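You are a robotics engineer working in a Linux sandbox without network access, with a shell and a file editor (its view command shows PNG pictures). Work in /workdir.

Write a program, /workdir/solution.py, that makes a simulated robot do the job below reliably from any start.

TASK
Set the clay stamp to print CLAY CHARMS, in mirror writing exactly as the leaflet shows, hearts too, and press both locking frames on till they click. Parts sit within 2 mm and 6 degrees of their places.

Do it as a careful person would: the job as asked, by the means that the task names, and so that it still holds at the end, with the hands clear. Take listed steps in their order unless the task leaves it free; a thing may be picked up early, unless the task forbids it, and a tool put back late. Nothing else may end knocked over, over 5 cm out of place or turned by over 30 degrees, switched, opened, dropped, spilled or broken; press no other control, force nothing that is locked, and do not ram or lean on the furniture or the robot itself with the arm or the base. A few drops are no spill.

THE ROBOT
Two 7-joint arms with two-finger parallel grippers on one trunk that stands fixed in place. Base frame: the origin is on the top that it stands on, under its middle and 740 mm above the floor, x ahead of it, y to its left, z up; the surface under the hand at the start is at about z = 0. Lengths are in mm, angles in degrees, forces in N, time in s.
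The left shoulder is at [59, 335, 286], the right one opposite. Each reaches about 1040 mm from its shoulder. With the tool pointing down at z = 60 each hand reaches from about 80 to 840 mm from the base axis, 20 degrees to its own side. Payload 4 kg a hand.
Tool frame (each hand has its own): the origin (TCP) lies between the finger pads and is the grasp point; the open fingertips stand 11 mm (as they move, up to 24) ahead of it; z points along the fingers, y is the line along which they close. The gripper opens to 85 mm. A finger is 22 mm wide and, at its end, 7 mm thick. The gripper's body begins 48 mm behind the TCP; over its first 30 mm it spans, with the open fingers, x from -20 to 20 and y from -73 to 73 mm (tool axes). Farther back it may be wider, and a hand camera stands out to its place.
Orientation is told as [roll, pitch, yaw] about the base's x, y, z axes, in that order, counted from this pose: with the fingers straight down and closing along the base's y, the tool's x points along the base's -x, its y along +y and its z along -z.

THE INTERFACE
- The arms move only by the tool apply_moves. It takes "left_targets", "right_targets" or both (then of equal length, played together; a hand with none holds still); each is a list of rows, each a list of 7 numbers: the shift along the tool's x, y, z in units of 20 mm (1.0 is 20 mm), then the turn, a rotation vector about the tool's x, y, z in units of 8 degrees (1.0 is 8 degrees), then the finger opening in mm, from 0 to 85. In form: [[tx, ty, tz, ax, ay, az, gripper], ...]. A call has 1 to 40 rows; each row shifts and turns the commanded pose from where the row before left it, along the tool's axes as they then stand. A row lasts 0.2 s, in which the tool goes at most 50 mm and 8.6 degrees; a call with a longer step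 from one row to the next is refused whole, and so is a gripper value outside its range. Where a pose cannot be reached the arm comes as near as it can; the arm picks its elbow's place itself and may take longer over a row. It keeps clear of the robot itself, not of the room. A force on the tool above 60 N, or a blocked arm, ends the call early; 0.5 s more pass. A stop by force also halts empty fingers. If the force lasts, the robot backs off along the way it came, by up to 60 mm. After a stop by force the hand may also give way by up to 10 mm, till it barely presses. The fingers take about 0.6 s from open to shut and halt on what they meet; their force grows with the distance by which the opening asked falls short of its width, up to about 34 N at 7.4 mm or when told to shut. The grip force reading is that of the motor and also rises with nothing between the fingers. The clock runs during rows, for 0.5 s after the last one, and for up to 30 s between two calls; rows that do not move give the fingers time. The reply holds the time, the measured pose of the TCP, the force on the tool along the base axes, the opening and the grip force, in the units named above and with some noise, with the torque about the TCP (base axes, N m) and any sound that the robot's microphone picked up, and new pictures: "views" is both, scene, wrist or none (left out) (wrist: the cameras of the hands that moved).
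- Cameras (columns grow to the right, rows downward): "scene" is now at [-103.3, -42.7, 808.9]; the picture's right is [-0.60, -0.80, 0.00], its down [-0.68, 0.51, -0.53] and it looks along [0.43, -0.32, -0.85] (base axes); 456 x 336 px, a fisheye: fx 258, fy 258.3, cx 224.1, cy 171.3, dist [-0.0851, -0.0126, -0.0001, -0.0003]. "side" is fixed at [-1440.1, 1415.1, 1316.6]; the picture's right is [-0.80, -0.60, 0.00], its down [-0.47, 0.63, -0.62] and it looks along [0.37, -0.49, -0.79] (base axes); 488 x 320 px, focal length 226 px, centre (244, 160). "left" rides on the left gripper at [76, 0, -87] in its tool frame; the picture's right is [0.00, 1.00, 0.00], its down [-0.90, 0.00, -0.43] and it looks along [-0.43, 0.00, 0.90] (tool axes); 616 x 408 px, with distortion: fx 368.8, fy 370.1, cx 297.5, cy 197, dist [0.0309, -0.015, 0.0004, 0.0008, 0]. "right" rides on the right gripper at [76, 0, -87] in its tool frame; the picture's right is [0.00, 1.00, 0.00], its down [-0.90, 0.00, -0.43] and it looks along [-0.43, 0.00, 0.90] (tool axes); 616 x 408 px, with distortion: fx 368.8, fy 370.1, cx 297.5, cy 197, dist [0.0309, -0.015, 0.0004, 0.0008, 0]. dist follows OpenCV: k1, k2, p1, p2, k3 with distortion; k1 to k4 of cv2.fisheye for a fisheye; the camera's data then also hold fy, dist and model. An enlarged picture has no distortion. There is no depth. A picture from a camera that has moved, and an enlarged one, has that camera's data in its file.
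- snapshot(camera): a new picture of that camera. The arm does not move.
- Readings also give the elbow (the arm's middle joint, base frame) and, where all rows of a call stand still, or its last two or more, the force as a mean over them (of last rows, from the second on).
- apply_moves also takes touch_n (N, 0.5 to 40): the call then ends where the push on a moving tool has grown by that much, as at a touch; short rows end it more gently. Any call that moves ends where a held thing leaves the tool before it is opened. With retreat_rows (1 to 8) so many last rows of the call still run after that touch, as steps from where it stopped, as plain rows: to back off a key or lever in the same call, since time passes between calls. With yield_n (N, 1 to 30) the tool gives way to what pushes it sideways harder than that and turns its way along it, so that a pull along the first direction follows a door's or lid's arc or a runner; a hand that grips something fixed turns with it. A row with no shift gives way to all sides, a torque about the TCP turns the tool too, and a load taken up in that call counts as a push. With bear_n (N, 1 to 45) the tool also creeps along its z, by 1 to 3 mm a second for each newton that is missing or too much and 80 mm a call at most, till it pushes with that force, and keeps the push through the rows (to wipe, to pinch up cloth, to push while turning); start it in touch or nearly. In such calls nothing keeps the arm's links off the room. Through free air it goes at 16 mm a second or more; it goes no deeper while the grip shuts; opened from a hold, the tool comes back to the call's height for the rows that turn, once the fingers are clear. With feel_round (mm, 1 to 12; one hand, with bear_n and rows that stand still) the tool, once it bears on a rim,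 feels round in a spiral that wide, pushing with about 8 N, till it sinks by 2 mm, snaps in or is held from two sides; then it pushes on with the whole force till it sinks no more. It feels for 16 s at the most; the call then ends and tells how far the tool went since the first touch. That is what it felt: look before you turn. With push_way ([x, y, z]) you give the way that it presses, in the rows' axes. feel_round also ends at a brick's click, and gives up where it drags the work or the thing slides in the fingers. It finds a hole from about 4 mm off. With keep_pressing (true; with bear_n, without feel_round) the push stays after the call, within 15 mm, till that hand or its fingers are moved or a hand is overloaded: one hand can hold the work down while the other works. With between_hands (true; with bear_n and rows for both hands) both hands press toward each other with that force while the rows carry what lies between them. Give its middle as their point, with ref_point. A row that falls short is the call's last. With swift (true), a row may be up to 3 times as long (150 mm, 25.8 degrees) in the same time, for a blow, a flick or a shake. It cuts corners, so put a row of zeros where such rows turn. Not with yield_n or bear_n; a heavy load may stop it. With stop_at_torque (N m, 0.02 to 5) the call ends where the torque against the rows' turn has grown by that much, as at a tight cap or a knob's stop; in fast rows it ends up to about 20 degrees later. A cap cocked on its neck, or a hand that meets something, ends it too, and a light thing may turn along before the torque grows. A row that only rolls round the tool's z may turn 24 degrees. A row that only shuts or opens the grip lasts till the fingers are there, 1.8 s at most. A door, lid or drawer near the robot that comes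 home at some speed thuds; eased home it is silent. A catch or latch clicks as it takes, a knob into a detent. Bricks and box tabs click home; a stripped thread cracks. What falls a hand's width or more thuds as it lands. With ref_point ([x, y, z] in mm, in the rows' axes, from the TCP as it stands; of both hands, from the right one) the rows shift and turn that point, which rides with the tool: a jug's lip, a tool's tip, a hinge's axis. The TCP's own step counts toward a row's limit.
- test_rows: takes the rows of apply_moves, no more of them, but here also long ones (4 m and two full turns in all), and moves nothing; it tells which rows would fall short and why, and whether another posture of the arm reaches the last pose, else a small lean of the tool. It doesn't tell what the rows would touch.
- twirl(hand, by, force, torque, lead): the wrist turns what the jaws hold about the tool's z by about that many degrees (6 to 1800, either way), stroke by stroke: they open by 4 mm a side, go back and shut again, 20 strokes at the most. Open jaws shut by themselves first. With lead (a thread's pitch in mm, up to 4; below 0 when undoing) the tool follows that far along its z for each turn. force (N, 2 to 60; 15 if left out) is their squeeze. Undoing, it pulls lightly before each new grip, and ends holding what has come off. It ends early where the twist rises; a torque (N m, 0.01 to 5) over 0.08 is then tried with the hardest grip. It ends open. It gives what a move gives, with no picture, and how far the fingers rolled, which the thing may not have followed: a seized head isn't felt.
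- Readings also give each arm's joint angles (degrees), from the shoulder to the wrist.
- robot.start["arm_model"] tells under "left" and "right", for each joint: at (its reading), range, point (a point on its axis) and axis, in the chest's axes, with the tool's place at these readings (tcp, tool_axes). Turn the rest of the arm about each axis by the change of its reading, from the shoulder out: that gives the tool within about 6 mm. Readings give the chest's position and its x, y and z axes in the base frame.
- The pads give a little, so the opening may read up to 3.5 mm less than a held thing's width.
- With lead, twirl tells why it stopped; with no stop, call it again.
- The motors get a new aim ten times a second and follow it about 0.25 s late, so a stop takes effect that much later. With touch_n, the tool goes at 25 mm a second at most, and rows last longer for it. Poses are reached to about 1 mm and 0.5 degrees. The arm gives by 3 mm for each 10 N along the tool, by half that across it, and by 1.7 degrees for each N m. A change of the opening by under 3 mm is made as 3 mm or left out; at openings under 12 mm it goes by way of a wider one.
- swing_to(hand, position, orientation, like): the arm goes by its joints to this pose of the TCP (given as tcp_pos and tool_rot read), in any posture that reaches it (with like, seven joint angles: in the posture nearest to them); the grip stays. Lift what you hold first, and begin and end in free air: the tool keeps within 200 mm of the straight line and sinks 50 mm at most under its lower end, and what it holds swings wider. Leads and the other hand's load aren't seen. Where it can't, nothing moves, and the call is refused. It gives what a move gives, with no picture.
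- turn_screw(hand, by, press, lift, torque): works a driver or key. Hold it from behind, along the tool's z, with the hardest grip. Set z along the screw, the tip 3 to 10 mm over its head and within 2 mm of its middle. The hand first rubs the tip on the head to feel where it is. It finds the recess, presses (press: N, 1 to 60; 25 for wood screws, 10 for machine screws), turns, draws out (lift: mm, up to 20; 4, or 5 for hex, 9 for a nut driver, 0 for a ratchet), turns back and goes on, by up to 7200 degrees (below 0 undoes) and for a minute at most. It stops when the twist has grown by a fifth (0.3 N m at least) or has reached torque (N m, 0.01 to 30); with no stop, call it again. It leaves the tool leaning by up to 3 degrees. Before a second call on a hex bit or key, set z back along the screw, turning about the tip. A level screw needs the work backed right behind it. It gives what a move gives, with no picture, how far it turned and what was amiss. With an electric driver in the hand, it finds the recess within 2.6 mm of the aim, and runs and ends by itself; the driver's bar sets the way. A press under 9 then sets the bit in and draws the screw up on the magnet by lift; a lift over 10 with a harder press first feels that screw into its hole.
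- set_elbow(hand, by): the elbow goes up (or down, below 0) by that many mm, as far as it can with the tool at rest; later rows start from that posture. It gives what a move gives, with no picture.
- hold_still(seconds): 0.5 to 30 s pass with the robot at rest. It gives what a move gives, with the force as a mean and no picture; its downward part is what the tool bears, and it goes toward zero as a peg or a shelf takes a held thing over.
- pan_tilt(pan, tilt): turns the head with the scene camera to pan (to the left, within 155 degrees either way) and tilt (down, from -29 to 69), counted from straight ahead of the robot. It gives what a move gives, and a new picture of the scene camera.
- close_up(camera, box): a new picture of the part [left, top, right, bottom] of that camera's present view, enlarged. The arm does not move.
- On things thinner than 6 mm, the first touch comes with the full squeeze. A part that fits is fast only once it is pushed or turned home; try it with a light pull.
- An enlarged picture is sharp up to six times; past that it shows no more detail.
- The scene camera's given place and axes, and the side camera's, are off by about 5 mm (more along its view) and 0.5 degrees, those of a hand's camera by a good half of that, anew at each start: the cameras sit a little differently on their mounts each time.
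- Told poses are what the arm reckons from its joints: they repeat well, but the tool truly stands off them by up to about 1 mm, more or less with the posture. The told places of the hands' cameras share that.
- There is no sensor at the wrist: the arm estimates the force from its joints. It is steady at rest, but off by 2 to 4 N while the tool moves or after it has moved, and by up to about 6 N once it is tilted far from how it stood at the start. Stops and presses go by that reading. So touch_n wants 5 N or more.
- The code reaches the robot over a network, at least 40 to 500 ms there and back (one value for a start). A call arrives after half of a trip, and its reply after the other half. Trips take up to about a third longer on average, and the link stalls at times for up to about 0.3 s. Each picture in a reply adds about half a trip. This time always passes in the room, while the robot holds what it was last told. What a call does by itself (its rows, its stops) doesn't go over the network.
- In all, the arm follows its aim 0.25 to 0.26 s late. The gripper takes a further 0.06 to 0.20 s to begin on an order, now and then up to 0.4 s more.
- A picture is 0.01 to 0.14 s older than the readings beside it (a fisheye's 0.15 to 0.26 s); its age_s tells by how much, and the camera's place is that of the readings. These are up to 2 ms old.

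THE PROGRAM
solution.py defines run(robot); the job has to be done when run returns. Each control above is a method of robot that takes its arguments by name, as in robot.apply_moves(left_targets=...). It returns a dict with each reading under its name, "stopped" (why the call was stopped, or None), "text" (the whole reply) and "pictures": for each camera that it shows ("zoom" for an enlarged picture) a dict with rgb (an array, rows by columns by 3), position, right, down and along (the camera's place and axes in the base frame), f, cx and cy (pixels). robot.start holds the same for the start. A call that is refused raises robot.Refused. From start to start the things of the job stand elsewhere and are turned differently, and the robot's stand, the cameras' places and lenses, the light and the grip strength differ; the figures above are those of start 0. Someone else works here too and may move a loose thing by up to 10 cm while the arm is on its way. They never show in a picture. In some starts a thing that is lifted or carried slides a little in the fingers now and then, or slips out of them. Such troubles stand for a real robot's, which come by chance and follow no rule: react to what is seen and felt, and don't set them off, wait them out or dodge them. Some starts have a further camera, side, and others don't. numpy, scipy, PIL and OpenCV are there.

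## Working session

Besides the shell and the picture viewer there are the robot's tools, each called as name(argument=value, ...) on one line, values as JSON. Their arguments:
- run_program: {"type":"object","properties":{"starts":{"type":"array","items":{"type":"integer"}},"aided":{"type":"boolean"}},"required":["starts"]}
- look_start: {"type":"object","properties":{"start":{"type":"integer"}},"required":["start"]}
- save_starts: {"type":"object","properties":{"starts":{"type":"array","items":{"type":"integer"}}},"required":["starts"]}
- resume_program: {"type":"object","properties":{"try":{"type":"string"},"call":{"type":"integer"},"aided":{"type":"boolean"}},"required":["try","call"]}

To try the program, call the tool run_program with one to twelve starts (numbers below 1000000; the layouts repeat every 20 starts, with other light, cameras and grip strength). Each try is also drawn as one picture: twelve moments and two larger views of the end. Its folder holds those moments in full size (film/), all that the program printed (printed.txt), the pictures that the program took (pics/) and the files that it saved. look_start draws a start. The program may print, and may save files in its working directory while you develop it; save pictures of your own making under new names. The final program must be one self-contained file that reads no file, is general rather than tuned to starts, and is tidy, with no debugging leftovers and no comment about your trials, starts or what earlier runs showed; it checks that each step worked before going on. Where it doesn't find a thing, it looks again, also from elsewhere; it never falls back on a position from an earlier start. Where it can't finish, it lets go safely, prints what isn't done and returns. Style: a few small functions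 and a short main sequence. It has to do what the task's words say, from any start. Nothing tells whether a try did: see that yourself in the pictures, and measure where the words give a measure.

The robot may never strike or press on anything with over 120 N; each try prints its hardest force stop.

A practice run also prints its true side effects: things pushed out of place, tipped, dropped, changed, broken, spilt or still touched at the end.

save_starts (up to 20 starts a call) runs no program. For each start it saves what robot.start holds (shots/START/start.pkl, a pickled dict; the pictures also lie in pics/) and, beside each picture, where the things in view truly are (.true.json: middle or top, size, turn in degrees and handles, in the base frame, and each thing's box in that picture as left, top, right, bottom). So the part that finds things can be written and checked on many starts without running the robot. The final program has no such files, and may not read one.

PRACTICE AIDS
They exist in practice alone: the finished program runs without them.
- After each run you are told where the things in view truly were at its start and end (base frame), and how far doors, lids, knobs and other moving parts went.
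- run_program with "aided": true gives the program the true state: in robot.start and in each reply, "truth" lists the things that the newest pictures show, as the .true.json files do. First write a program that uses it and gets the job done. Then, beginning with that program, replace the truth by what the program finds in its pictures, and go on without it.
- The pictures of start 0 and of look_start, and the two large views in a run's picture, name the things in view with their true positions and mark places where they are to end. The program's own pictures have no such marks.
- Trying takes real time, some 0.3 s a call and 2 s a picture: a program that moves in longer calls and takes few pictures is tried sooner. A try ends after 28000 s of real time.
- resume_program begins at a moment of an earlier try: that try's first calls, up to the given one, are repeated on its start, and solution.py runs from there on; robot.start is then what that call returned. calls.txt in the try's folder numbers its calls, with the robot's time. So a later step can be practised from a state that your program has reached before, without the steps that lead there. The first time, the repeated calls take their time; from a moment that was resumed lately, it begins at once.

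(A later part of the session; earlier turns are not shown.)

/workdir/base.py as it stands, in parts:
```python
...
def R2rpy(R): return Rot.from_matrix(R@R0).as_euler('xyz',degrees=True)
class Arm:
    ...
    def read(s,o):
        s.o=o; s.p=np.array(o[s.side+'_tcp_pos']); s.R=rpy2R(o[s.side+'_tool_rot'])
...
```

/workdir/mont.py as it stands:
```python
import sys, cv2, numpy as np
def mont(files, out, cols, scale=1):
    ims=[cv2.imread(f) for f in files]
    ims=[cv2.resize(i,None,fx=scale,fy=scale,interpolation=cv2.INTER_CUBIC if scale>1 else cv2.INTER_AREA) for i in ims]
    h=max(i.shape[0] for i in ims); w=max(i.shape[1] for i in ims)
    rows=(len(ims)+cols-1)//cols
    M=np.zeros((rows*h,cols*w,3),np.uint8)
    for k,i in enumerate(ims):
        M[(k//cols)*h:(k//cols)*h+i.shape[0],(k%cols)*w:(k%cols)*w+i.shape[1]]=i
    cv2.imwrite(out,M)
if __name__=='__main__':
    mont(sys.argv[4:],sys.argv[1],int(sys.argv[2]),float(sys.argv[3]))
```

View /workdir/m2.png

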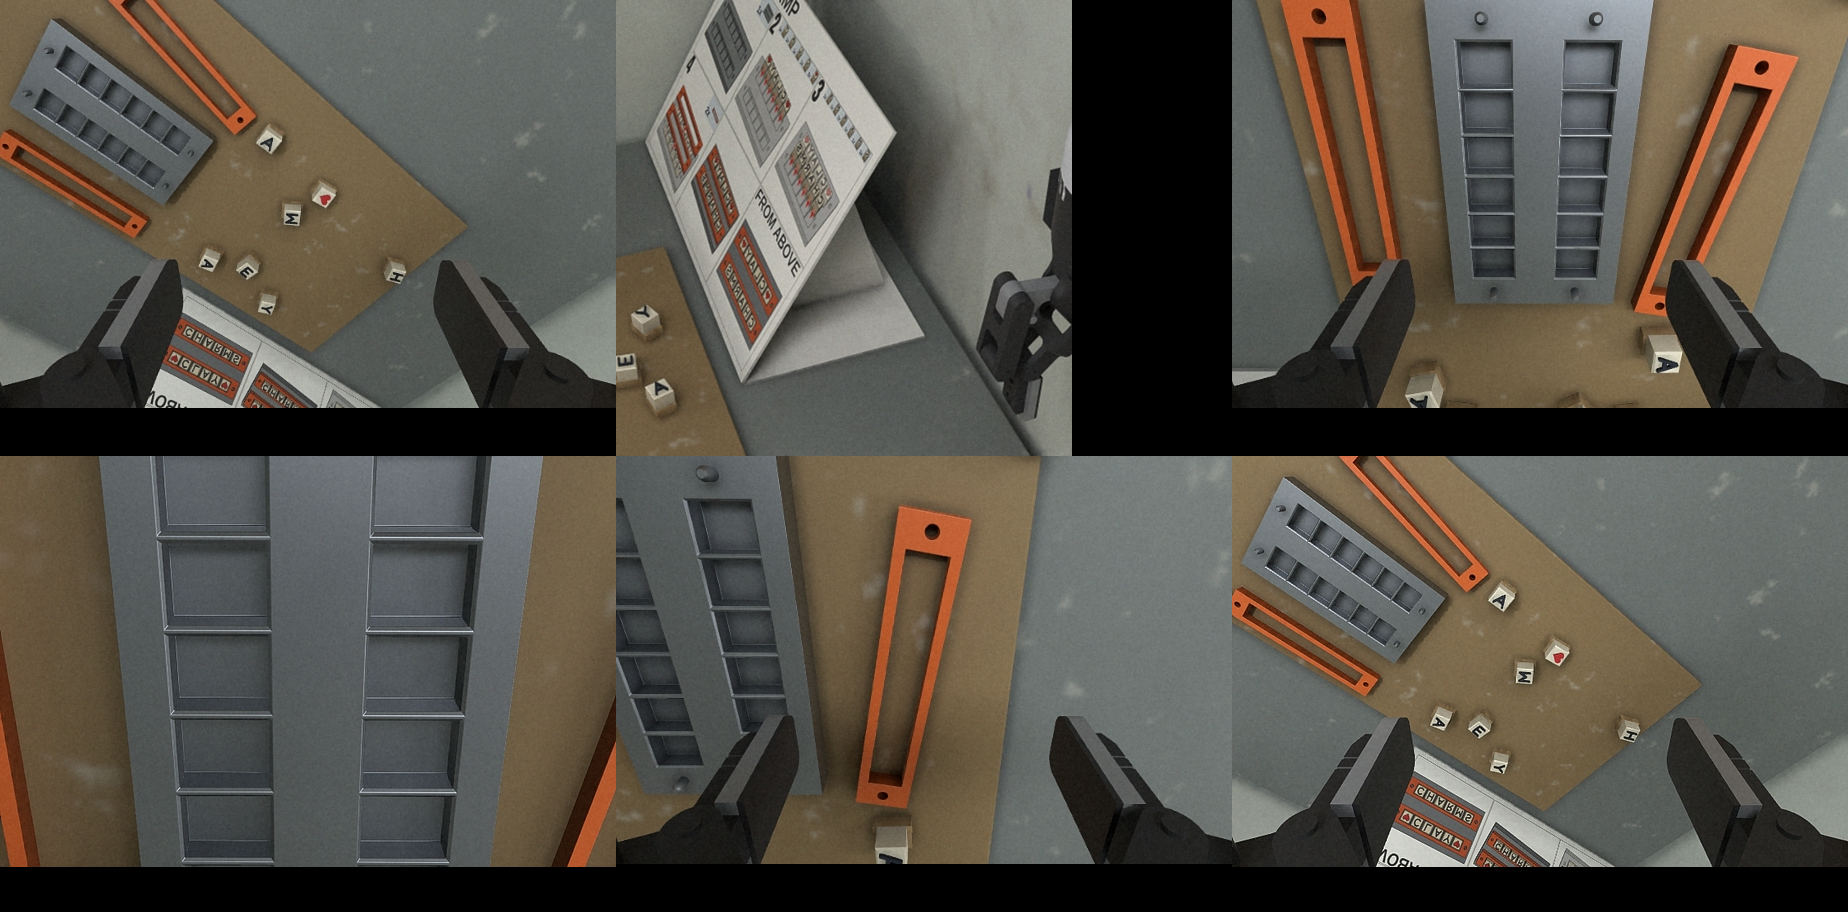

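```bash
cd /workdir; cat > kin.py <<'E'
from scipy.optimize import least_squares
class Chain:
    def __init__(s,start,side):
        m=start['arm_model'][side]
        s.q0=np.radians(m['at']); s.lim=np.radians(m['range'])
        C=np.array(start['chest axes']).T; c=np.array(start['chest position'])
        s.pt=np.array(m['point'])@C.T+c; ax=np.array(m['axis'])@C.T; s.ax=ax/np.linalg.norm(ax,axis=1)[:,None]
        s.tcp=C@np.array(m['tcp'])+c; s.Rt=Rot.from_matrix(C@np.array(m['tool_axes']).T).as_matrix()
    def fk(s,q):
        Rs=Rot.from_rotvec(s.ax*(q-s.q0)[:,None]).as_matrix()
        R=np.eye(3); t=np.zeros(3); pts=[]; axs=[]
        for i in range(7):
            pts.append(R@s.pt[i]+t); axs.append(R@s.ax[i])
            t=t+R@(s.pt[i]-Rs[i]@s.pt[i]); R=R@Rs[i]
        return R@s.tcp+t,R@s.Rt,np.array(pts),np.array(axs)
    def ik(s,p,R,seed):
        def res(q):
            pp,RR,pts,_=s.fk(q)
            return np.r_[pp-p,300*Rot.from_matrix(RR@R.T).as_rotvec(),0.002*(pts[3,2]-750)]
        lo,hi=s.lim[:,0]+0.1,s.lim[:,1]-0.1
        r=least_squares(res,np.clip(seed,lo+1e-3,hi-1e-3),bounds=(lo,hi),max_nfev=60)
        return r.x,np.linalg.norm(r.fun[:6])
CAM_AT=np.array([76,0,-87.]); CAM_AX=np.array([[0,1,0],[-0.9026,0,-0.4303],[-0.4303,0,0.9026]]).T
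def look_pose(cam,target,down):
    a=np.array(target,float)-cam; a/=np.linalg.norm(a)
    d=np.array(down,float); d-=a*(a@d); d/=np.linalg.norm(d)
    Rc=np.column_stack([np.cross(d,a),d,a]); R=Rot.from_matrix(Rc@CAM_AX.T).as_matrix()
    return np.array(cam)-R@CAM_AT,R
E
cat base.py kin.py > t1.py; cat >> t1.py <<'E'
import pickle
st=pickle.load(open('shots/0/start.pkl','rb'))
K=Chain(st,'left')
print(K.fk(np.radians([6.0, 63.7, -84.0, 67.8, 63.4, 94.3, 106.4]))[0])
for cam,tg,dn in [([720,80,260],[750,-230,130],[0,0,1]),([720,80,260],[750,-230,130],[0,0,-1]),([720,80,260],[750,-230,130],[1,0,0])]:
    p,R=look_pose(cam,tg,dn)
    for q7 in (-2,0,2):
        seed=K.q0.copy(); seed[6]=q7
        q,e=K.ik(p,R,seed); print(p.round(),R2rpy(R).round(),np.degrees(q).round(),round(e,2),K.fk(q)[2][[3,5]].round().tolist())
E
python3 t1.py
```

```text
[ 5.19691216e+02 -3.65434008e-01  1.99501002e+02]
[731. -34. 246.] [  0. -42. -84.] [  12.   58.   -5.   37.  -36.   72. -102.] 0.0 [[411.0, 261.0, 507.0], [711.0, 172.0, 476.0]]
[731. -34. 246.] [  0. -42. -84.] [  15.   58.    3.   38.  -44.   74. -100.] 0.0 [[407.0, 246.0, 508.0], [711.0, 172.0, 476.0]]
[731. -34. 246.] [  0. -42. -84.] [-14.  76. -95.  85.  92.  50. 169.] 135.98 [[452.0, 439.0, 393.0], [544.0, 142.0, 435.0]]
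[729. -10. 188.] [-180.   87.  -84.] [ -2.  77. -13.  56.  93. -79. -47.] 0.02 [[469.0, 352.0, 381.0], [699.0, 297.0, 173.0]]
[729. -10. 188.] [-180.   87.  -84.] [-12.  83. -41.  55. -61.  64. 129.] 0.04 [[466.0, 426.0, 340.0], [699.0, 297.0, 173.0]]
[729. -10. 188.] [-180.   87.  -84.] [ -7.  79. -26.  56. -76.  72. 132.] 0.01 [[469.0, 388.0, 367.0], [699.0, 297.0, 173.0]]
[761. -20. 218.] [-69.   8. -19.] [   8.   78.   23.   22.  -90.   98. -169.] 66.79 [[469.0, 276.0, 368.0], [780.0, 269.0, 320.0]]
[761. -20. 218.] [-69.   8. -19.] [   7.   90. -169.    8.  100.   98.  169.] 56.78 [[480.0, 300.0, 287.0], [789.0, 264.0, 330.0]]
[761. -20. 218.] [-69.   8. -19.] [   7.   90. -169.    8.  100.   98.  169.] 56.78 [[480.0, 300.0, 287.0], [789.0, 264.0, 330.0]]
```

```bash
cd /workdir; cat base.py kin.py > solution.py; cat >> solution.py <<'E'
def swing(A,K,p,R,seed=None):
    best=None
    for q7 in (-2,0,2):
        sd=K.q0.copy(); sd[6]=q7; sd[2]=-0.2
        q,e=K.ik(np.array(p,float),R,sd)
        if best is None or e<best[1]-0.5: best=(q,e)
    o=A.r.swing_to(hand=A.side,position=[float(x) for x in p],orientation=[float(x) for x in R2rpy(R)],like=[float(x) for x in np.degrees(best[0])])
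    A.read(o); print('swing',np.round(p),best[1],np.degrees(best[0]).round(),'->',A.p,o[A.side+'_joint angles'],o['stopped'],o['t'])
    return o
def run(robot):
    L=Arm(robot,'left'); K=Chain(robot.start,'left')
    p,R=look_pose([740,120,300],[750,-250,200],[0,0,1])
    o=swing(L,K,p,R); print(o['text'])
    robot.snapshot(camera='left')
    for b in ([150,30,310,137],[300,30,460,137],[150,130,310,237],[300,130,460,237],[150,230,310,337],[300,230,460,337]):
        z=robot.close_up(camera='left',box=b)
    # stamps
    for c,t in (([600,20,160],[690,10,25]),([200,160,130],[290,147,10]),([330,220,110],[290,147,10])):
        d=np.array(t)-c
        p,R=look_pose(c,t,[0,0,1])
        try:
            swing(L,K,p+[0,0,60],R)
        except robot.Refused as e: print(e); continue
        z=robot.snapshot(camera='left'); pc=z['pictures']['left']
        v=np.array(t)-pc['position']; u=pc['cx']+pc['f']*(v@pc['right'])/(v@pc['along']); w=pc['cy']+pc['f']*(v@pc['down'])/(v@pc['along'])
        robot.close_up(camera='left',box=[int(u-75),int(w-50),int(u+75),int(w+50)])
E
```

```text
(no output)
```

run_program(starts=[0], aided=true)

```text
start 0: the program ran to its end; ended at 47 s after 17 calls; force stops 0; side effects: none; picture: runs/004_start0/film.png
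truly, at the start (base frame, mm): steel stamp plate middle [470.0, -40.0, 22.0], turned -180.0 degrees; heart stamp middle [694.0, 41.0, 23.0], turned -82.0 degrees; letter c stamp middle [290.0, 147.0, 10.0], turned 149.0 degrees; letter l stamp middle [122.0, -9.0, 23.0], turned 156.0 degrees; letter a stamp middle [605.0, 52.0, 23.0], turned 2.0 degrees; letter y stamp middle [747.0, -132.0, 23.0], turned -66.0 degrees; heart stamp middle [365.0, 119.0, 23.0], turned -111.0 degrees; letter c stamp middle [201.0, -92.0, 23.0], turned 50.0 degrees; letter h stamp middle [839.0, 18.0, 23.0], turned -67.0 degrees; letter a stamp middle [646.0, -122.0, 23.0], turned -77.0 degrees; letter r stamp middle [168.0, 21.0, 23.0], turned 29.0 degrees; letter m stamp middle [683.0, -3.0, 23.0], turned 125.0 degrees; letter s stamp middle [183.0, 65.0, 23.0], turned -50.0 degrees; locking frame middle [470.0, -145.0, 14.0], turned -180.0 degrees; locking frame middle [491.0, 60.0, 14.0], turned -10.0 degrees; stamp ware board middle [470.0, -30.0, 5.0], turned -180.0 degrees
truly, at the end (base frame, mm): steel stamp plate middle [470.0, -40.0, 22.0], turned -180.0 degrees; letter c stamp middle [290.0, 147.0, 10.0], turned 149.0 degrees; letter l stamp middle [122.0, -9.0, 23.0], turned 156.0 degrees; letter a stamp middle [605.0, 52.0, 23.0], turned 2.0 degrees; letter y stamp middle [747.0, -132.0, 23.0], turned -66.0 degrees; heart stamp middle [365.0, 119.0, 23.0], turned -111.0 degrees; letter c stamp middle [201.0, -92.0, 23.0], turned 50.0 degrees; letter h stamp middle [839.0, 18.0, 23.0], turned -67.0 degrees; letter a stamp middle [646.0, -122.0, 23.0], turned -77.0 degrees; letter r stamp middle [168.0, 21.0, 23.0], turned 29.0 degrees; letter m stamp middle [683.0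, -3.0, 23.0], turned 125.0 degrees; letter s stamp middle [183.0, 65.0, 23.0], turned -50.0 degrees; locking frame middle [470.0, -145.0, 14.0], turned -180.0 degrees; locking frame middle [491.0, 60.0, 14.0], turned -10.0 degrees; letter t stamp middle [250.0, -100.0, 23.0], turned -6.0 degrees; stamp ware board middle [470.0, -30.0, 5.0], turned -180.0 degrees
swing [743.   5. 301.] 0.0037107144610926458 [  7.  61.  -5.  26. -44.  84. -99.] -> [743.3   4.3 300.7] [6.0, 61.6, -7.4, 26.0, -42.2, 83.5, -99.0] None 13.4
t: 13.4
left_tcp_pos: [743.3, 4.3, 300.7]
left_tool_rot: [0.0, -49.4, -88.5]
left_ft_force: [-1.1, 1.5, -0.7]
left_wrist_torque: [-0.49, 0.06, 0.24]
left_grip_width: 85.1
left_gripper_force: 0.1
left_joint angles: [6.0, 61.6, -7.4, 26.0, -42.2, 83.5, -99.0]
left_elbow: [428.0, 297.2, 486.8]
right_tcp_pos: [423.8, -178.7, 277.7]
right_tool_rot: [0.1, -0.1, 0.0]
right_ft_force: [0.1, 0.0, 0.1]
right_wrist_torque: [0.06, 0.0, 0.01]
right_grip_width: 85.1
right_gripper_force: 0.1
right_joint angles: [-7.6, 17.6, -39.5, 95.5, 11.7, 70.9, 145.6]
right_elbow: [181.9, -353.1, 688.0]
chest position: [0.0, 0.2, 285.7]
chest axes: [[1.0, 0.0, 0.0], [0.0, 1.0, 0.0], [0.0, 0.0, 1.0]]
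head pan, tilt: [-37.0, 57.8]
swing [687.  10. 145.] 0.021020249269025706 [ 15.  64. -46.  43.  46.  78. 141.] -> [687.2  10.3 144.8] [15.6, 62.7, -43.0, 43.5, 42.7, 76.7, 141.8] None 29.8
swing [291. 147. 120.] 0.0031615270939520214 [ -3.  24. -62. 137.  57.  37.  85.] -> [290.3 147.1 120.3] [-2.8, 23.6, -61.3, 137.3, 56.1, 35.7, 85.5] None 36.1
swing [284. 137. 104.] 0.0005758730271804054 [ 19.  20.  -8. 132. -23.  31. -68.] -> [284.4 136.3 104.1] [19.3, 20.2, -8.2, 131.9, -22.7, 30.5, -68.1] None 45.9
```

```bash
cd /workdir; P=runs/004_start0/pics; ls $P/*.png; F=($(ls $P/*.png | grep -v 000_)); python3 mont.py m1.png 2 1.3 ${F[@]:1:6};  python3 mont.py m2.png 3 1 ${F[0]} ${F[@]:7}
```

```text
runs/004_start0/pics/000_left.png
runs/004_start0/pics/000_right.png
runs/004_start0/pics/000_scene.png
runs/004_start0/pics/000_side.png
runs/004_start0/pics/003_left.png
runs/004_start0/pics/004_zoom.png
runs/004_start0/pics/005_zoom.png
runs/004_start0/pics/006_zoom.png
runs/004_start0/pics/007_zoom.png
runs/004_start0/pics/008_zoom.png
runs/004_start0/pics/009_zoom.png
runs/004_start0/pics/012_left.png
runs/004_start0/pics/013_zoom.png
runs/004_start0/pics/016_left.png
runs/004_start0/pics/017_zoom.png
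runs/004_start0/pics/020_left.png
runs/004_start0/pics/021_zoom.png
```

View /workdir/m2.png

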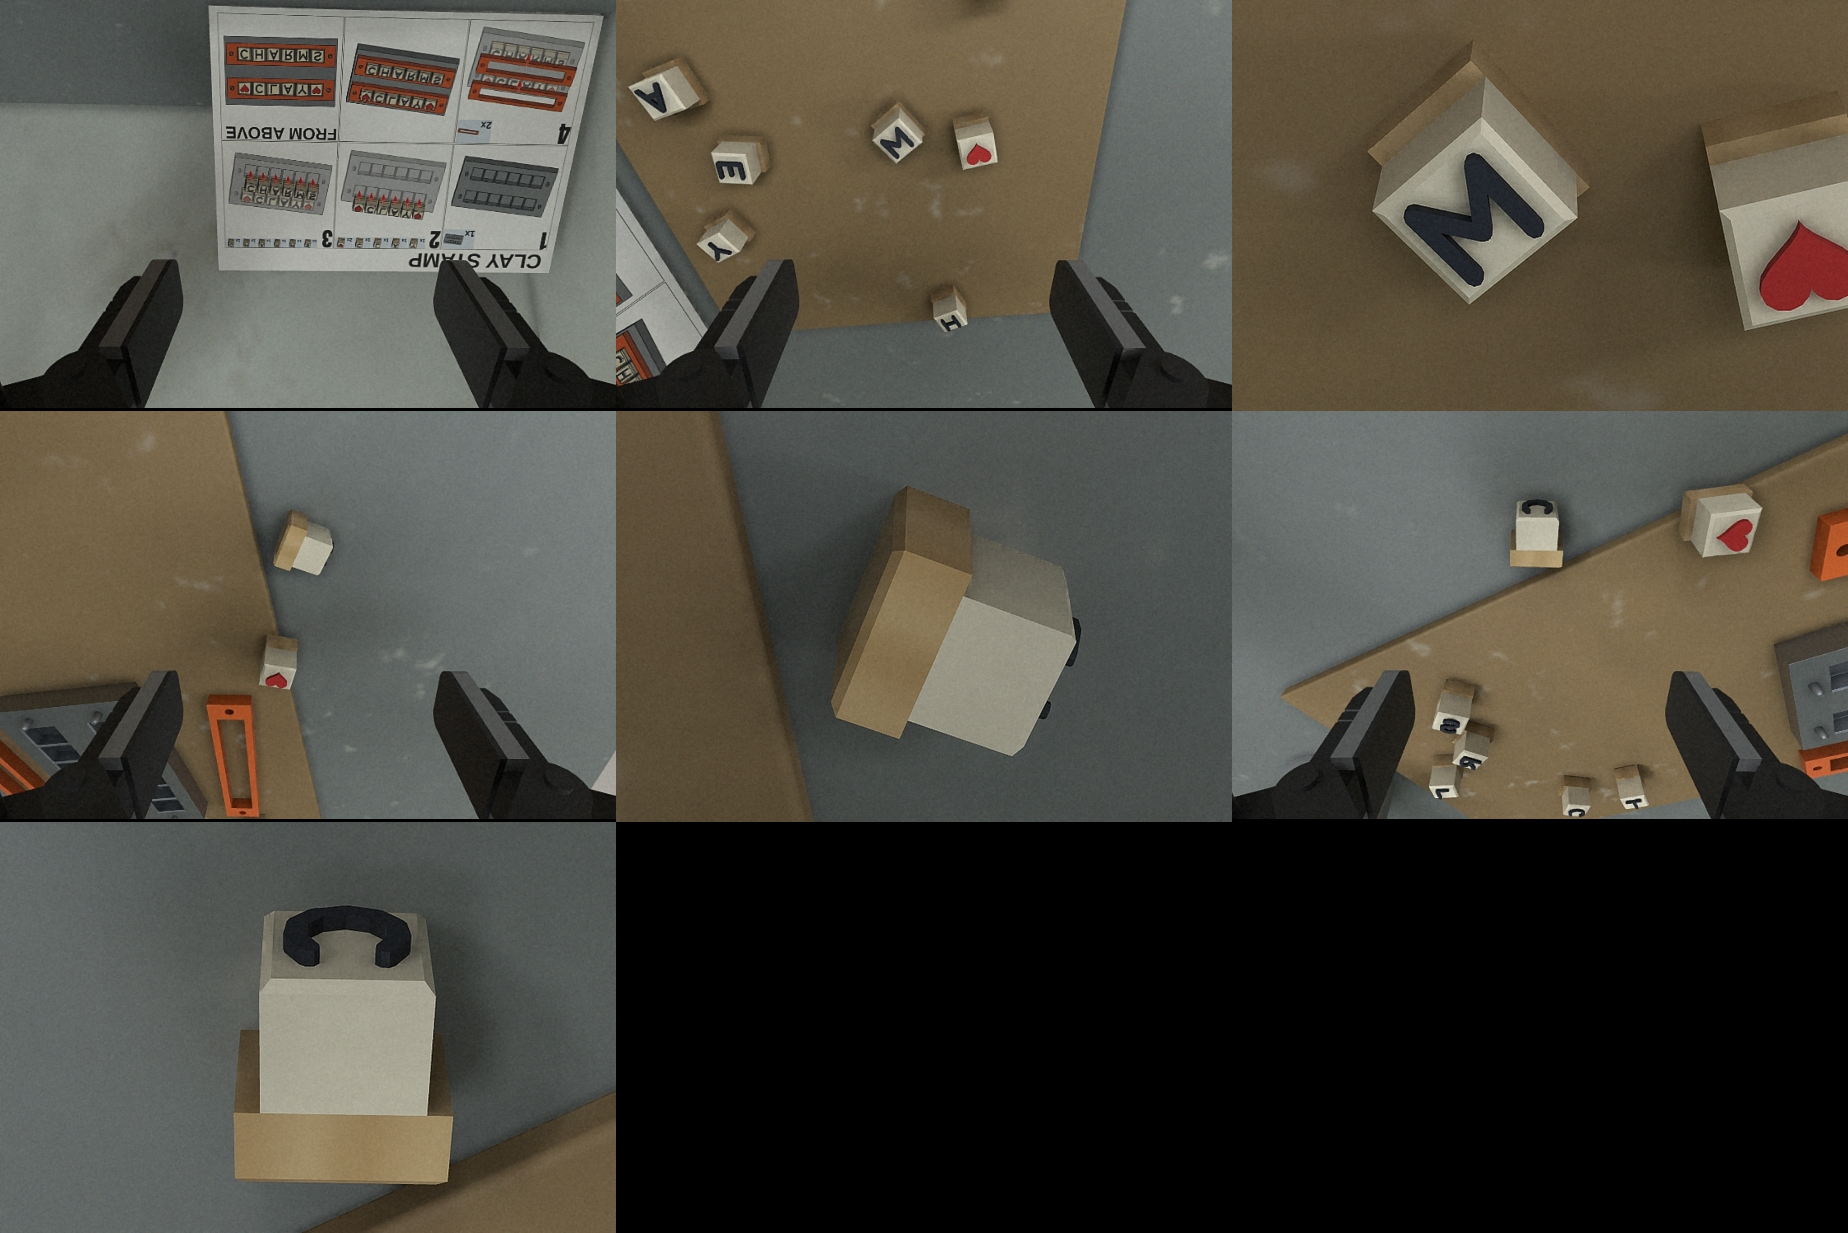

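```bash
cd /workdir; python3 - <<'E'
import cv2,numpy as np
P='runs/004_start0/pics/'
ims=[cv2.imread(P+f'00{i}_zoom.png') for i in range(4,10)]
ims=[cv2.resize(i,(616,411)) for i in ims]
M=np.vstack([np.hstack(ims[i:i+2]) for i in (0,2,4)])[::-1,::-1]
M=cv2.resize(M[200:],None,fx=1.5,fy=1.5,interpolation=cv2.INTER_CUBIC)
cv2.imwrite('m1.png',np.clip(M*1.5,0,255))
E
```

```text
[ WARN:0@0.326] global loadsave.cpp:1063 imwrite_ Unsupported depth image for selected encoder is fallbacked to CV_8U.
```

View /workdir/m1.png

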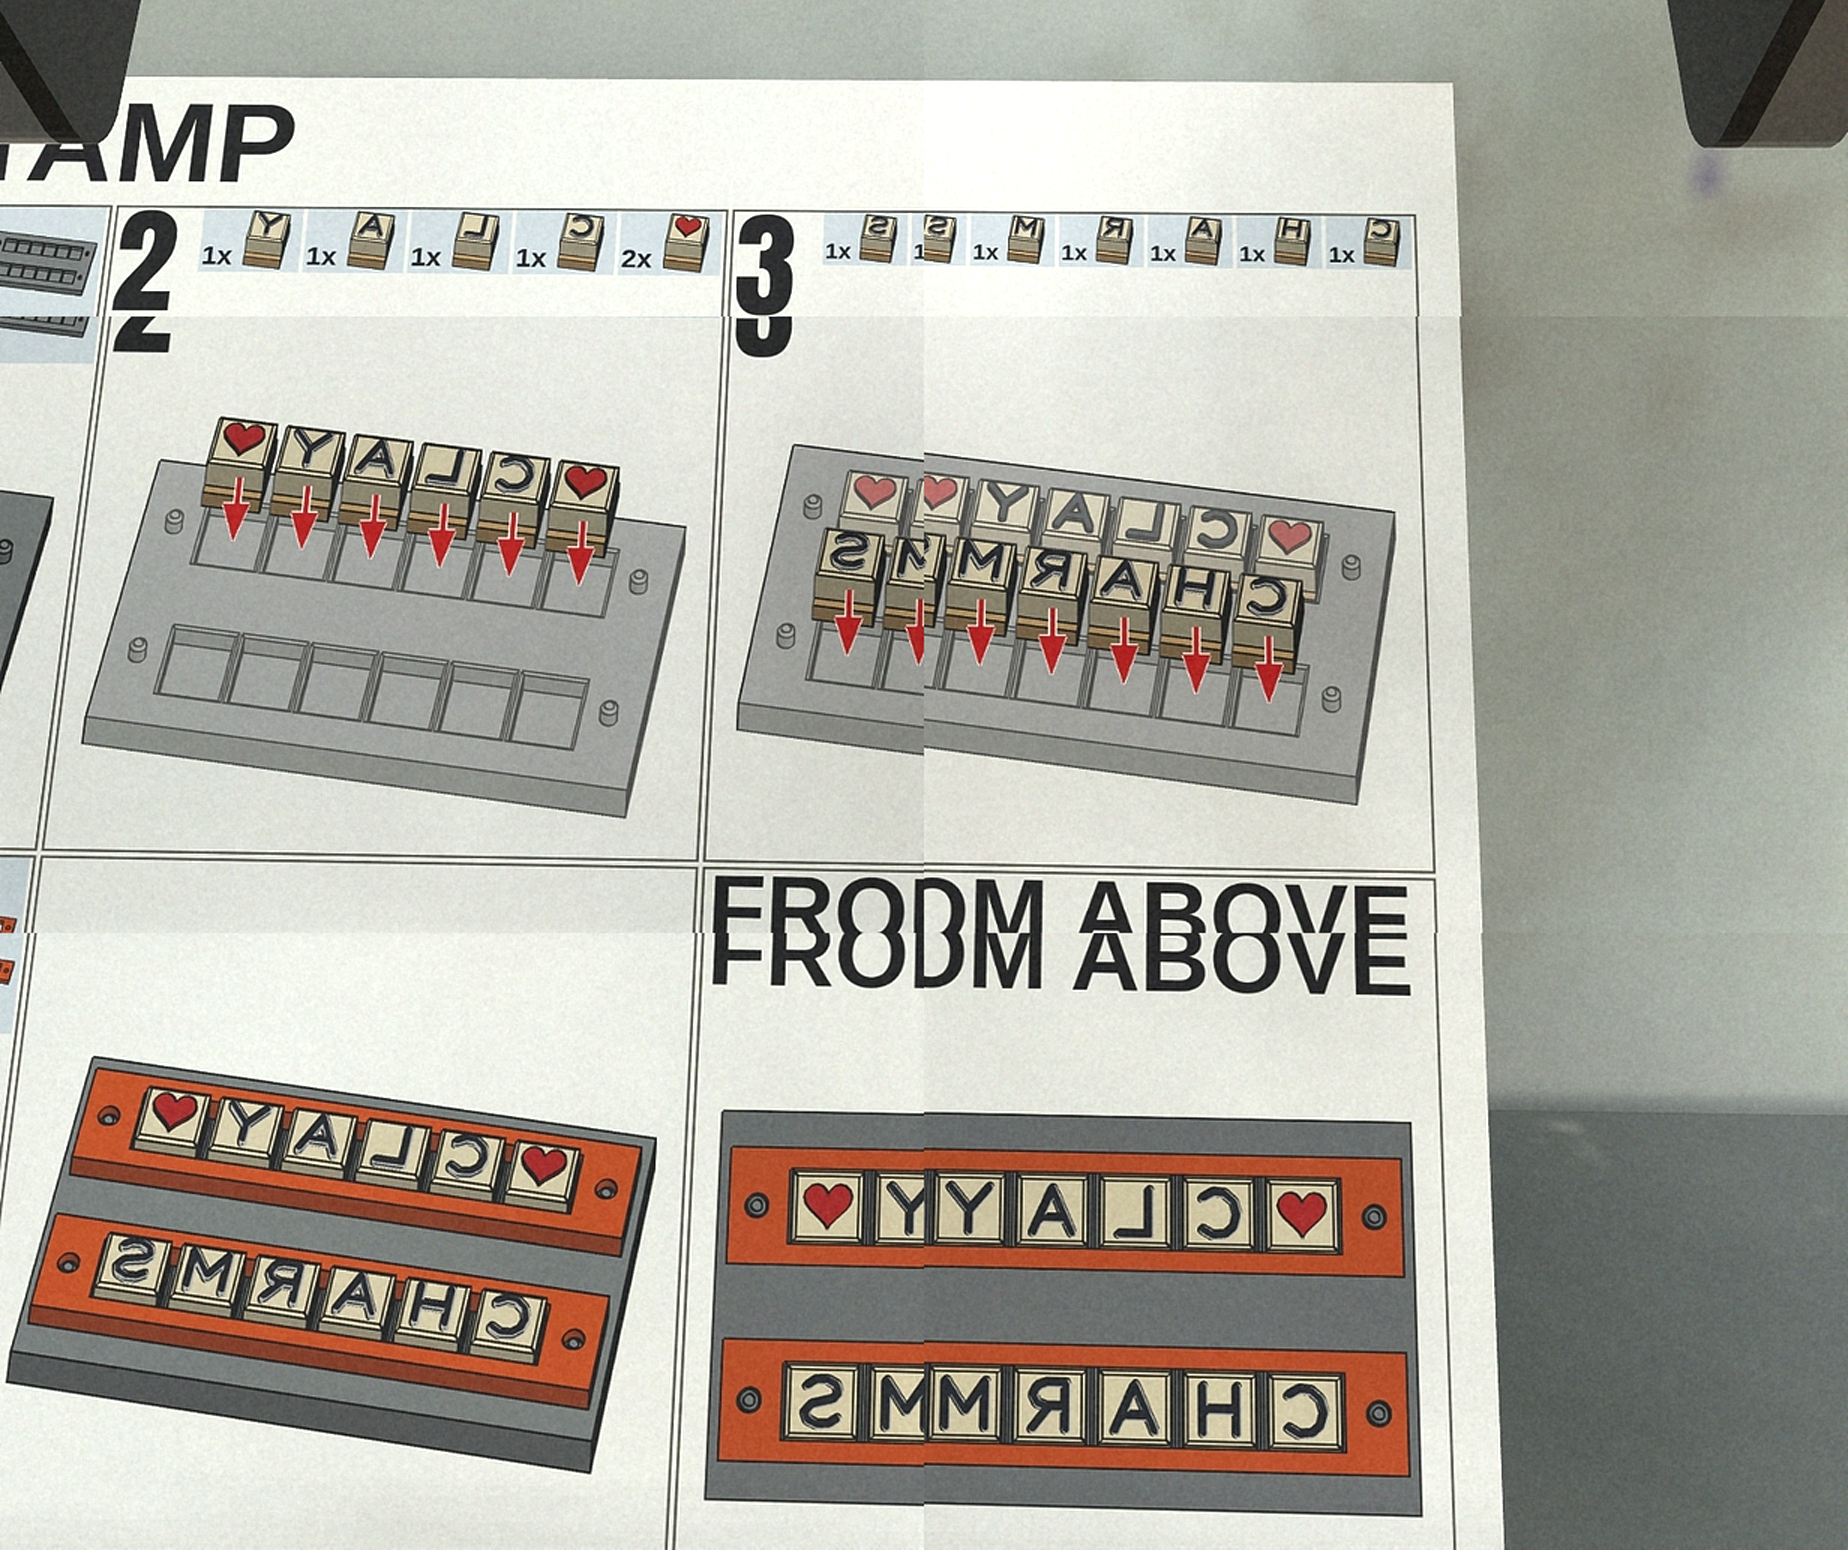

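```bash
cd /workdir; cat base.py kin.py > t1.py; cat >> t1.py <<'E'
import pickle
np.set_printoptions(suppress=True,linewidth=200)
def ray(pc,u,v,z):
    K=np.array([[pc['f'],0,pc['cx']],[0,pc['fy'],pc['cy']],[0,0,1]])
    x,y=cv2.undistortPoints(np.array([[[u,v]]],float),K,np.array(pc['dist'],float))[0,0]
    d=pc['right']*x+pc['down']*y+pc['along']; return (pc['position']+d*(z-pc['position'][2])/d[2]).round()
for s,pts in ((0,[(17,0),(98,288),(281,294),(178,293)]),(7,[(201,0),(236,270),(421,208),(250,207)]),(3,[(0,25),(80,310),(272,338)])):
    st=pickle.load(open(f'shots/{s}/start.pkl','rb'))
    print(s,[ray(st['pictures']['right'],u,v,0) for u,v in pts])
for s in range(20):
    st=pickle.load(open(f'shots/{s}/start.pkl','rb'))
    K=Chain(st,'right')
    q1=np.radians([0,8,-12,35,0,50,0]); q1[6]=K.q0[6]
    out=[]
    for t in np.linspace(0,1,11):
        p,R,pts,_=K.fk(K.q0+(q1-K.q0)*t); out.append([*p,*pts[3],*pts[5]])
    out=np.array(out); a,b=out[0,:3],out[-1,:3]; u=(b-a)/np.linalg.norm(b-a)
    print(s,out[-1].round(),'miny',out[:,[1,4,7]].min(0).round(),'dev',np.linalg.norm(np.cross(out[:,:3]-a,u),axis=1).max().round())
E
python3 t1.py
```

```text
0 [array([ 334., -420.,    0.]), array([ 645., -422.,    0.]), array([ 656., -198.,    0.]), array([ 654., -326.,   -0.])]
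7 [array([ 434., -428.,    0.]), array([ 726., -418.,    0.]), array([ 640., -202.,    0.]), array([ 639., -396.,    0.])]
3 [array([ 352., -420.,    0.]), array([ 653., -431.,    0.]), array([ 699., -208.,    0.])]
0 [ 629. -227.  918.  117. -335.  703.  327. -291.  933.] miny [-227. -353. -291.] dev 126.0
1 [ 629. -227.  918.  117. -336.  703.  327. -292.  933.] miny [-236. -349. -292.] dev 114.0
2 [ 629. -227.  918.  118. -335.  703.  327. -291.  933.] miny [-227. -346. -291.] dev 119.0
3 [ 629. -227.  918.  117. -335.  703.  326. -291.  933.] miny [-227. -357. -291.] dev 134.0
4 [ 629. -227.  918.  117. -336.  703.  326. -292.  933.] miny [-227. -354. -292.] dev 116.0
5 [ 629. -227.  918.  117. -335.  703.  326. -292.  933.] miny [-227. -346. -292.] dev 125.0
6 [ 629. -227.  918.  117. -336.  703.  326. -292.  933.] miny [-233. -347. -292.] dev 117.0
7 [ 629. -227.  918.  117. -335.  703.  327. -291.  933.] miny [-343. -335. -343.] dev 138.0
8 [ 629. -227.  918.  117. -335.  703.  326. -292.  933.] miny [-227. -343. -292.] dev 111.0
9 [ 629. -227.  918.  117. -335.  703.  327. -291.  933.] miny [-305. -335. -306.] dev 129.0
10 [ 629. -227.  918.  117. -335.  703.  326. -291.  933.] miny [-227. -345. -291.] dev 113.0
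11 [ 629. -227.  918.  117. -336.  703.  326. -292.  933.] miny [-230. -341. -292.] dev 109.0
12 [ 629. -227.  918.  117. -336.  703.  326. -292.  933.] miny [-227. -344. -292.] dev 110.0
13 [ 629. -227.  918.  117. -335.  703.  327. -291.  933.] miny [-227. -342. -291.] dev 114.0
14 [ 629. -227.  918.  117. -336.  703.  326. -292.  933.] miny [-227. -346. -292.] dev 128.0
15 [ 629. -227.  918.  117. -335.  703.  326. -292.  933.] miny [-227. -335. -292.] dev 113.0
16 [ 629. -227.  918.  117. -335.  703.  326. -291.  933.] miny [-227. -357. -291.] dev 111.0
17 [ 629. -228.  918.  117. -336.  703.  326. -292.  934.] miny [-228. -344. -292.] dev 115.0
18 [ 629. -227.  918.  117. -335.  703.  326. -291.  933.] miny [-248. -349. -291.] dev 108.0
19 [ 629. -227.  918.  117. -336.  703.  327. -292.  933.] miny [-227. -357. -292.] dev 109.0
```

```bash
cd /workdir; cat >> kin.py <<'E'
def swing(A,K,p,R,q7s=(-2,0,2)):
    best=None; cur=np.radians(A.o[A.side+'_joint angles'])
    for q7 in q7s:
        sd=K.q0.copy(); sd[6]=q7; sd[2]=-0.2
        q,e=K.ik(np.array(p,float),R,sd)
        if best is None or e<best[1]-0.5: best=(q,e)
    o=A.r.swing_to(hand=A.side,position=[float(x) for x in p],orientation=[float(x) for x in R2rpy(R)],like=[float(x) for x in np.degrees(best[0])])
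    A.read(o); print('swing',np.round(p),round(best[1],1),np.degrees(best[0]).round(),'->',A.p,o[A.side+'_joint angles'],o['stopped'],o['t'])
    return o
def park(robot):
    K=Chain(robot.start,'right'); q=np.radians([0,8,-12,35,0,50,0]); q[6]=K.q0[6]
    p,R,_,_=K.fk(q)
    o=robot.swing_to(hand='right',position=p.tolist(),orientation=R2rpy(R).tolist(),like=np.degrees(q).tolist())
    print('park',o['stopped'],o['right_joint angles'],o['t'])
def zoom_at(robot,pc,t,half):
    v=np.array(t)-pc['position']; d=v@pc['along']; u=pc['cx']+pc['f']*(v@pc['right'])/d; w=pc['cy']+pc['f']*(v@pc['down'])/d
    h=half*pc['f']/d
    return robot.close_up(camera='left',box=[int(max(0,u-1.5*h)),int(max(0,w-h)),int(min(616,u+1.5*h)),int(min(408,w+h))])
E
cat base.py kin.py > solution.py; cat >> solution.py <<'E'
import json
def run(robot):
    L=Arm(robot,'left'); K=Chain(robot.start,'left')
    T={}
    for t in robot.start['truth']:
        print(t) if not isinstance(t,dict) else None
    park(robot)
    def look(c,t,dn,half,extra=()):
        p,R=look_pose(c,t,dn)
        try: swing(L,K,p,R)
        except robot.Refused as e: print(e); return
        pc=robot.snapshot(camera='left')['pictures']['left']
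        zoom_at(robot,pc,t,half)
        for tt,h in extra: zoom_at(robot,pc,tt,h)
    look([470,-40,230],[470,-40,27],[0,-1,0],65,[([400,-65,27],22),([540,-15,27],22),([470,-15,27],22),([400,-145,19],22)])
    look([470,70,170],[470,-40,27],[0,0,1],60,[([400,-15,27],20),([540,-15,27],20)])
    look([330,-40,170],[450,-40,27],[0,0,1],60,[([400,-15,27],20)])
    look([470,-145,210],[470,-145,19],[0,-1,0],62,[([400,-145,19],20),([540,-145,19],20)])
    look([350,-110,150],[410,-145,19],[0,0,1],20)
    for x,y,a in [(694,41,-82),(122,-9,156),(605,52,2),(690,-100,171),(201,-92,50),(646,-122,-77),(168,21,29),(683,-3,125),(183,65,-50),(250,-100,-6),(747,-132,-66),(839,18,-67)]:
        dx=max(0,np.hypot(x-59,y-335)-680)
        look([x-dx*0.85,y+dx*0.5,200],[x,y,37],[0.8,-0.6,0],22)
E
```

```text
(no output)
```

run_program(starts=[0], aided=true)

```text
start 0: the program ran to its end; ended at 81 s after 47 calls; force stops 0; side effects: none; picture: runs/005_start0/film.png
truly, at the start (base frame, mm): steel stamp plate middle [470.0, -40.0, 22.0], turned -180.0 degrees; heart stamp middle [694.0, 41.0, 23.0], turned -82.0 degrees; letter c stamp middle [290.0, 147.0, 10.0], turned 149.0 degrees; letter l stamp middle [122.0, -9.0, 23.0], turned 156.0 degrees; letter a stamp middle [605.0, 52.0, 23.0], turned 2.0 degrees; letter y stamp middle [747.0, -132.0, 23.0], turned -66.0 degrees; heart stamp middle [365.0, 119.0, 23.0], turned -111.0 degrees; letter c stamp middle [201.0, -92.0, 23.0], turned 50.0 degrees; letter h stamp middle [839.0, 18.0, 23.0], turned -67.0 degrees; letter a stamp middle [646.0, -122.0, 23.0], turned -77.0 degrees; letter r stamp middle [168.0, 21.0, 23.0], turned 29.0 degrees; letter m stamp middle [683.0, -3.0, 23.0], turned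 125.0 degrees; letter s stamp middle [183.0, 65.0, 23.0], turned -50.0 degrees; locking frame middle [470.0, -145.0, 14.0], turned -180.0 degrees; locking frame middle [491.0, 60.0, 14.0], turned -10.0 degrees; stamp ware board middle [470.0, -30.0, 5.0], turned -180.0 degrees
truly, at the end (base frame, mm): steel stamp plate middle [538.0, -44.0, 22.0], turned -176.0 degrees; heart stamp middle [695.0, 41.0, 23.0], turned -82.0 degrees; letter c stamp middle [290.0, 147.0, 10.0], turned 149.0 degrees; letter l stamp middle [123.0, -9.0, 23.0], turned 156.0 degrees; letter a stamp middle [606.0, 52.0, 23.0], turned 2.0 degrees; letter y stamp middle [748.0, -132.0, 23.0], turned -66.0 degrees; heart stamp middle [366.0, 119.0, 23.0], turned -111.0 degrees; letter c stamp middle [202.0, -92.0, 23.0], turned 50.0 degrees; letter h stamp middle [840.0, 18.0, 23.0], turned -67.0 degrees; letter r stamp middle [169.0, 21.0, 23.0], turned 29.0 degrees; letter m stamp middle [684.0, -3.0, 23.0], turned 125.0 degrees; letter s stamp middle [184.0, 65.0, 23.0], turned -50.0 degrees; locking frame middle [471.0, -145.0, 14.0], turned -180.0 degrees; locking frame middle [492.0, 60.0, 14.0], turned -10.0 degrees; letter e stamp middle [691.0, -100.0, 23.0], turned 171.0 degrees; clay stamp leaflet middle [861.0, -299.0, 133.0], turned 179.0 degrees
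park None [-2.0, 8.5, -15.7, 34.0, 2.2, 50.8, 144.7] 3.6
swing [470. -71. 119.] 0.0 [  53.   62.    3.   44.   13.   94. -143.] -> [469.9 -70.7 118.7] [53.4, 61.8, 3.4, 44.1, 12.5, 94.4, -142.2] None 19.3
swing [470. -23. 101.] 0.0 [  36.   39.    2.   92.  -16.   43. -113.] -> [470.4 -22.7 101.4] [36.0, 39.2, 1.6, 92.1, -15.9, 43.1, -113.8] None 25.9
swing [425. -40. 105.] 0.0 [ 33.  40. -30.  98.  45.  46.  93.] -> [424.9 -40.2 105.2] [32.7, 40.1, -30.5, 98.3, 45.3, 46.6, 92.0] None 39.1
it found no way there; nothing moved
swing [ 419. -150.   66.] 0.0 [  81.   62.   60.   74.  -54.   70. -169.] -> [ 418.8 -150.3   66.1] [80.2, 61.6, 58.1, 74.5, -52.5, 68.9, -170.2] None 55.4
it found no way there; nothing moved
swing [147. -28.  89.] 0.0 [  99.   51.   55.  100.  -44.   81. -169.] -> [146.2 -27.9  88.8] [99.8, 52.1, 57.0, 100.2, -45.4, 82.6, -167.9] None 58.9
it found no way there; nothing moved
it found no way there; nothing moved
swing [ 226. -111.   89.] 0.0 [  91.   66.   65.   75.  -54.  100. -169.] -> [ 226.1 -110.4   88.2] [90.2, 64.3, 62.6, 75.0, -52.4, 98.4, -170.3] None 62.7
it found no way there; nothing moved
swing [193.   2.  89.] 0.0 [  87.   47.   45.  101.  -36.   75. -169.] -> [192.6   2.4  88.6] [87.1, 46.2, 44.3, 101.3, -35.4, 74.8, -169.7] None 66.2
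it found no way there; nothing moved
swing [208.  46.  89.] 0.0 [  80.   42.   37.  107.  -29.   69. -169.] -> [207.9  46.2  88.5] [79.5, 41.7, 37.4, 106.9, -29.2, 68.6, -169.1] None 69.0
swing [ 275. -119.   89.] 0.0 [  84.   68.   66.   66.  -55.  103. -169.] -> [ 274.7 -118.4   88.1] [83.8, 67.1, 62.8, 66.2, -52.9, 101.9, -170.2] None 72.8
swing [ 700. -110.  139.] 0.0 [  45.   65.   34.   35.  -28.   68. -169.] -> [ 700.5 -110.3  138.5] [45.2, 64.9, 34.7, 34.7, -28.9, 68.4, -168.7] None 76.5
swing [785.  44. 142.] 0.0 [  24.   61.    9.   40.   -8.   60. -161.] -> [785.4  44.  142.3] [24.4, 60.9, 9.2, 39.4, -8.7, 60.8, -160.3] None 79.6
```

```bash
cd /workdir; ls runs/005*/pics/*.png | wc -l
```

```text
33
```

```bash
cd /workdir; P=runs/005_start0/pics; cat runs/005_start0/calls.txt | tr '\n' ';'; F=($(ls $P/*.png | grep -v 000_)); echo ${F[@]##*/}; python3 mont.py m1.png 3 1 ${F[@]:0:12}
```

```text
1 3.6 s swing_to;2 19.3 s swing_to;3 19.6 s snapshot;4 20.1 s close_up;5 20.5 s close_up;6 20.9 s close_up;7 21.4 s close_up;8 21.8 s close_up;9 25.9 s swing_to;10 26.1 s snapshot;11 26.6 s close_up;12 27.0 s close_up;13 27.4 s close_up;14 39.1 s swing_to;15 39.4 s snapshot;16 39.9 s close_up;17 40.3 s close_up;18 55.4 s swing_to;19 55.7 s snapshot;20 56.1 s close_up;21 58.9 s swing_to;22 59.2 s snapshot;23 59.6 s close_up;24 62.7 s swing_to;25 63.0 s snapshot;26 63.4 s close_up;27 66.2 s swing_to;28 66.5 s snapshot;29 67.0 s close_up;30 69.0 s swing_to;31 69.3 s snapshot;32 69.7 s close_up;33 72.8 s swing_to;34 73.1 s snapshot;35 73.5 s close_up;36 76.5 s swing_to;37 76.8 s snapshot;38 77.2 s close_up;39 79.6 s swing_to;40 79.9 s snapshot;41 80.4 s close_up;004_left.png 005_zoom.png 006_zoom.png 007_zoom.png 008_zoom.png 009_zoom.png 012_left.png 013_zoom.png 014_zoom.png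 015_zoom.png 018_left.png 019_zoom.png 020_zoom.png 024_left.png 025_zoom.png 028_left.png 029_zoom.png 034_left.png 035_zoom.png 039_left.png 040_zoom.png 043_left.png 044_zoom.png 047_left.png 048_zoom.png 050_left.png 051_zoom.png 054_left.png 055_zoom.png
```

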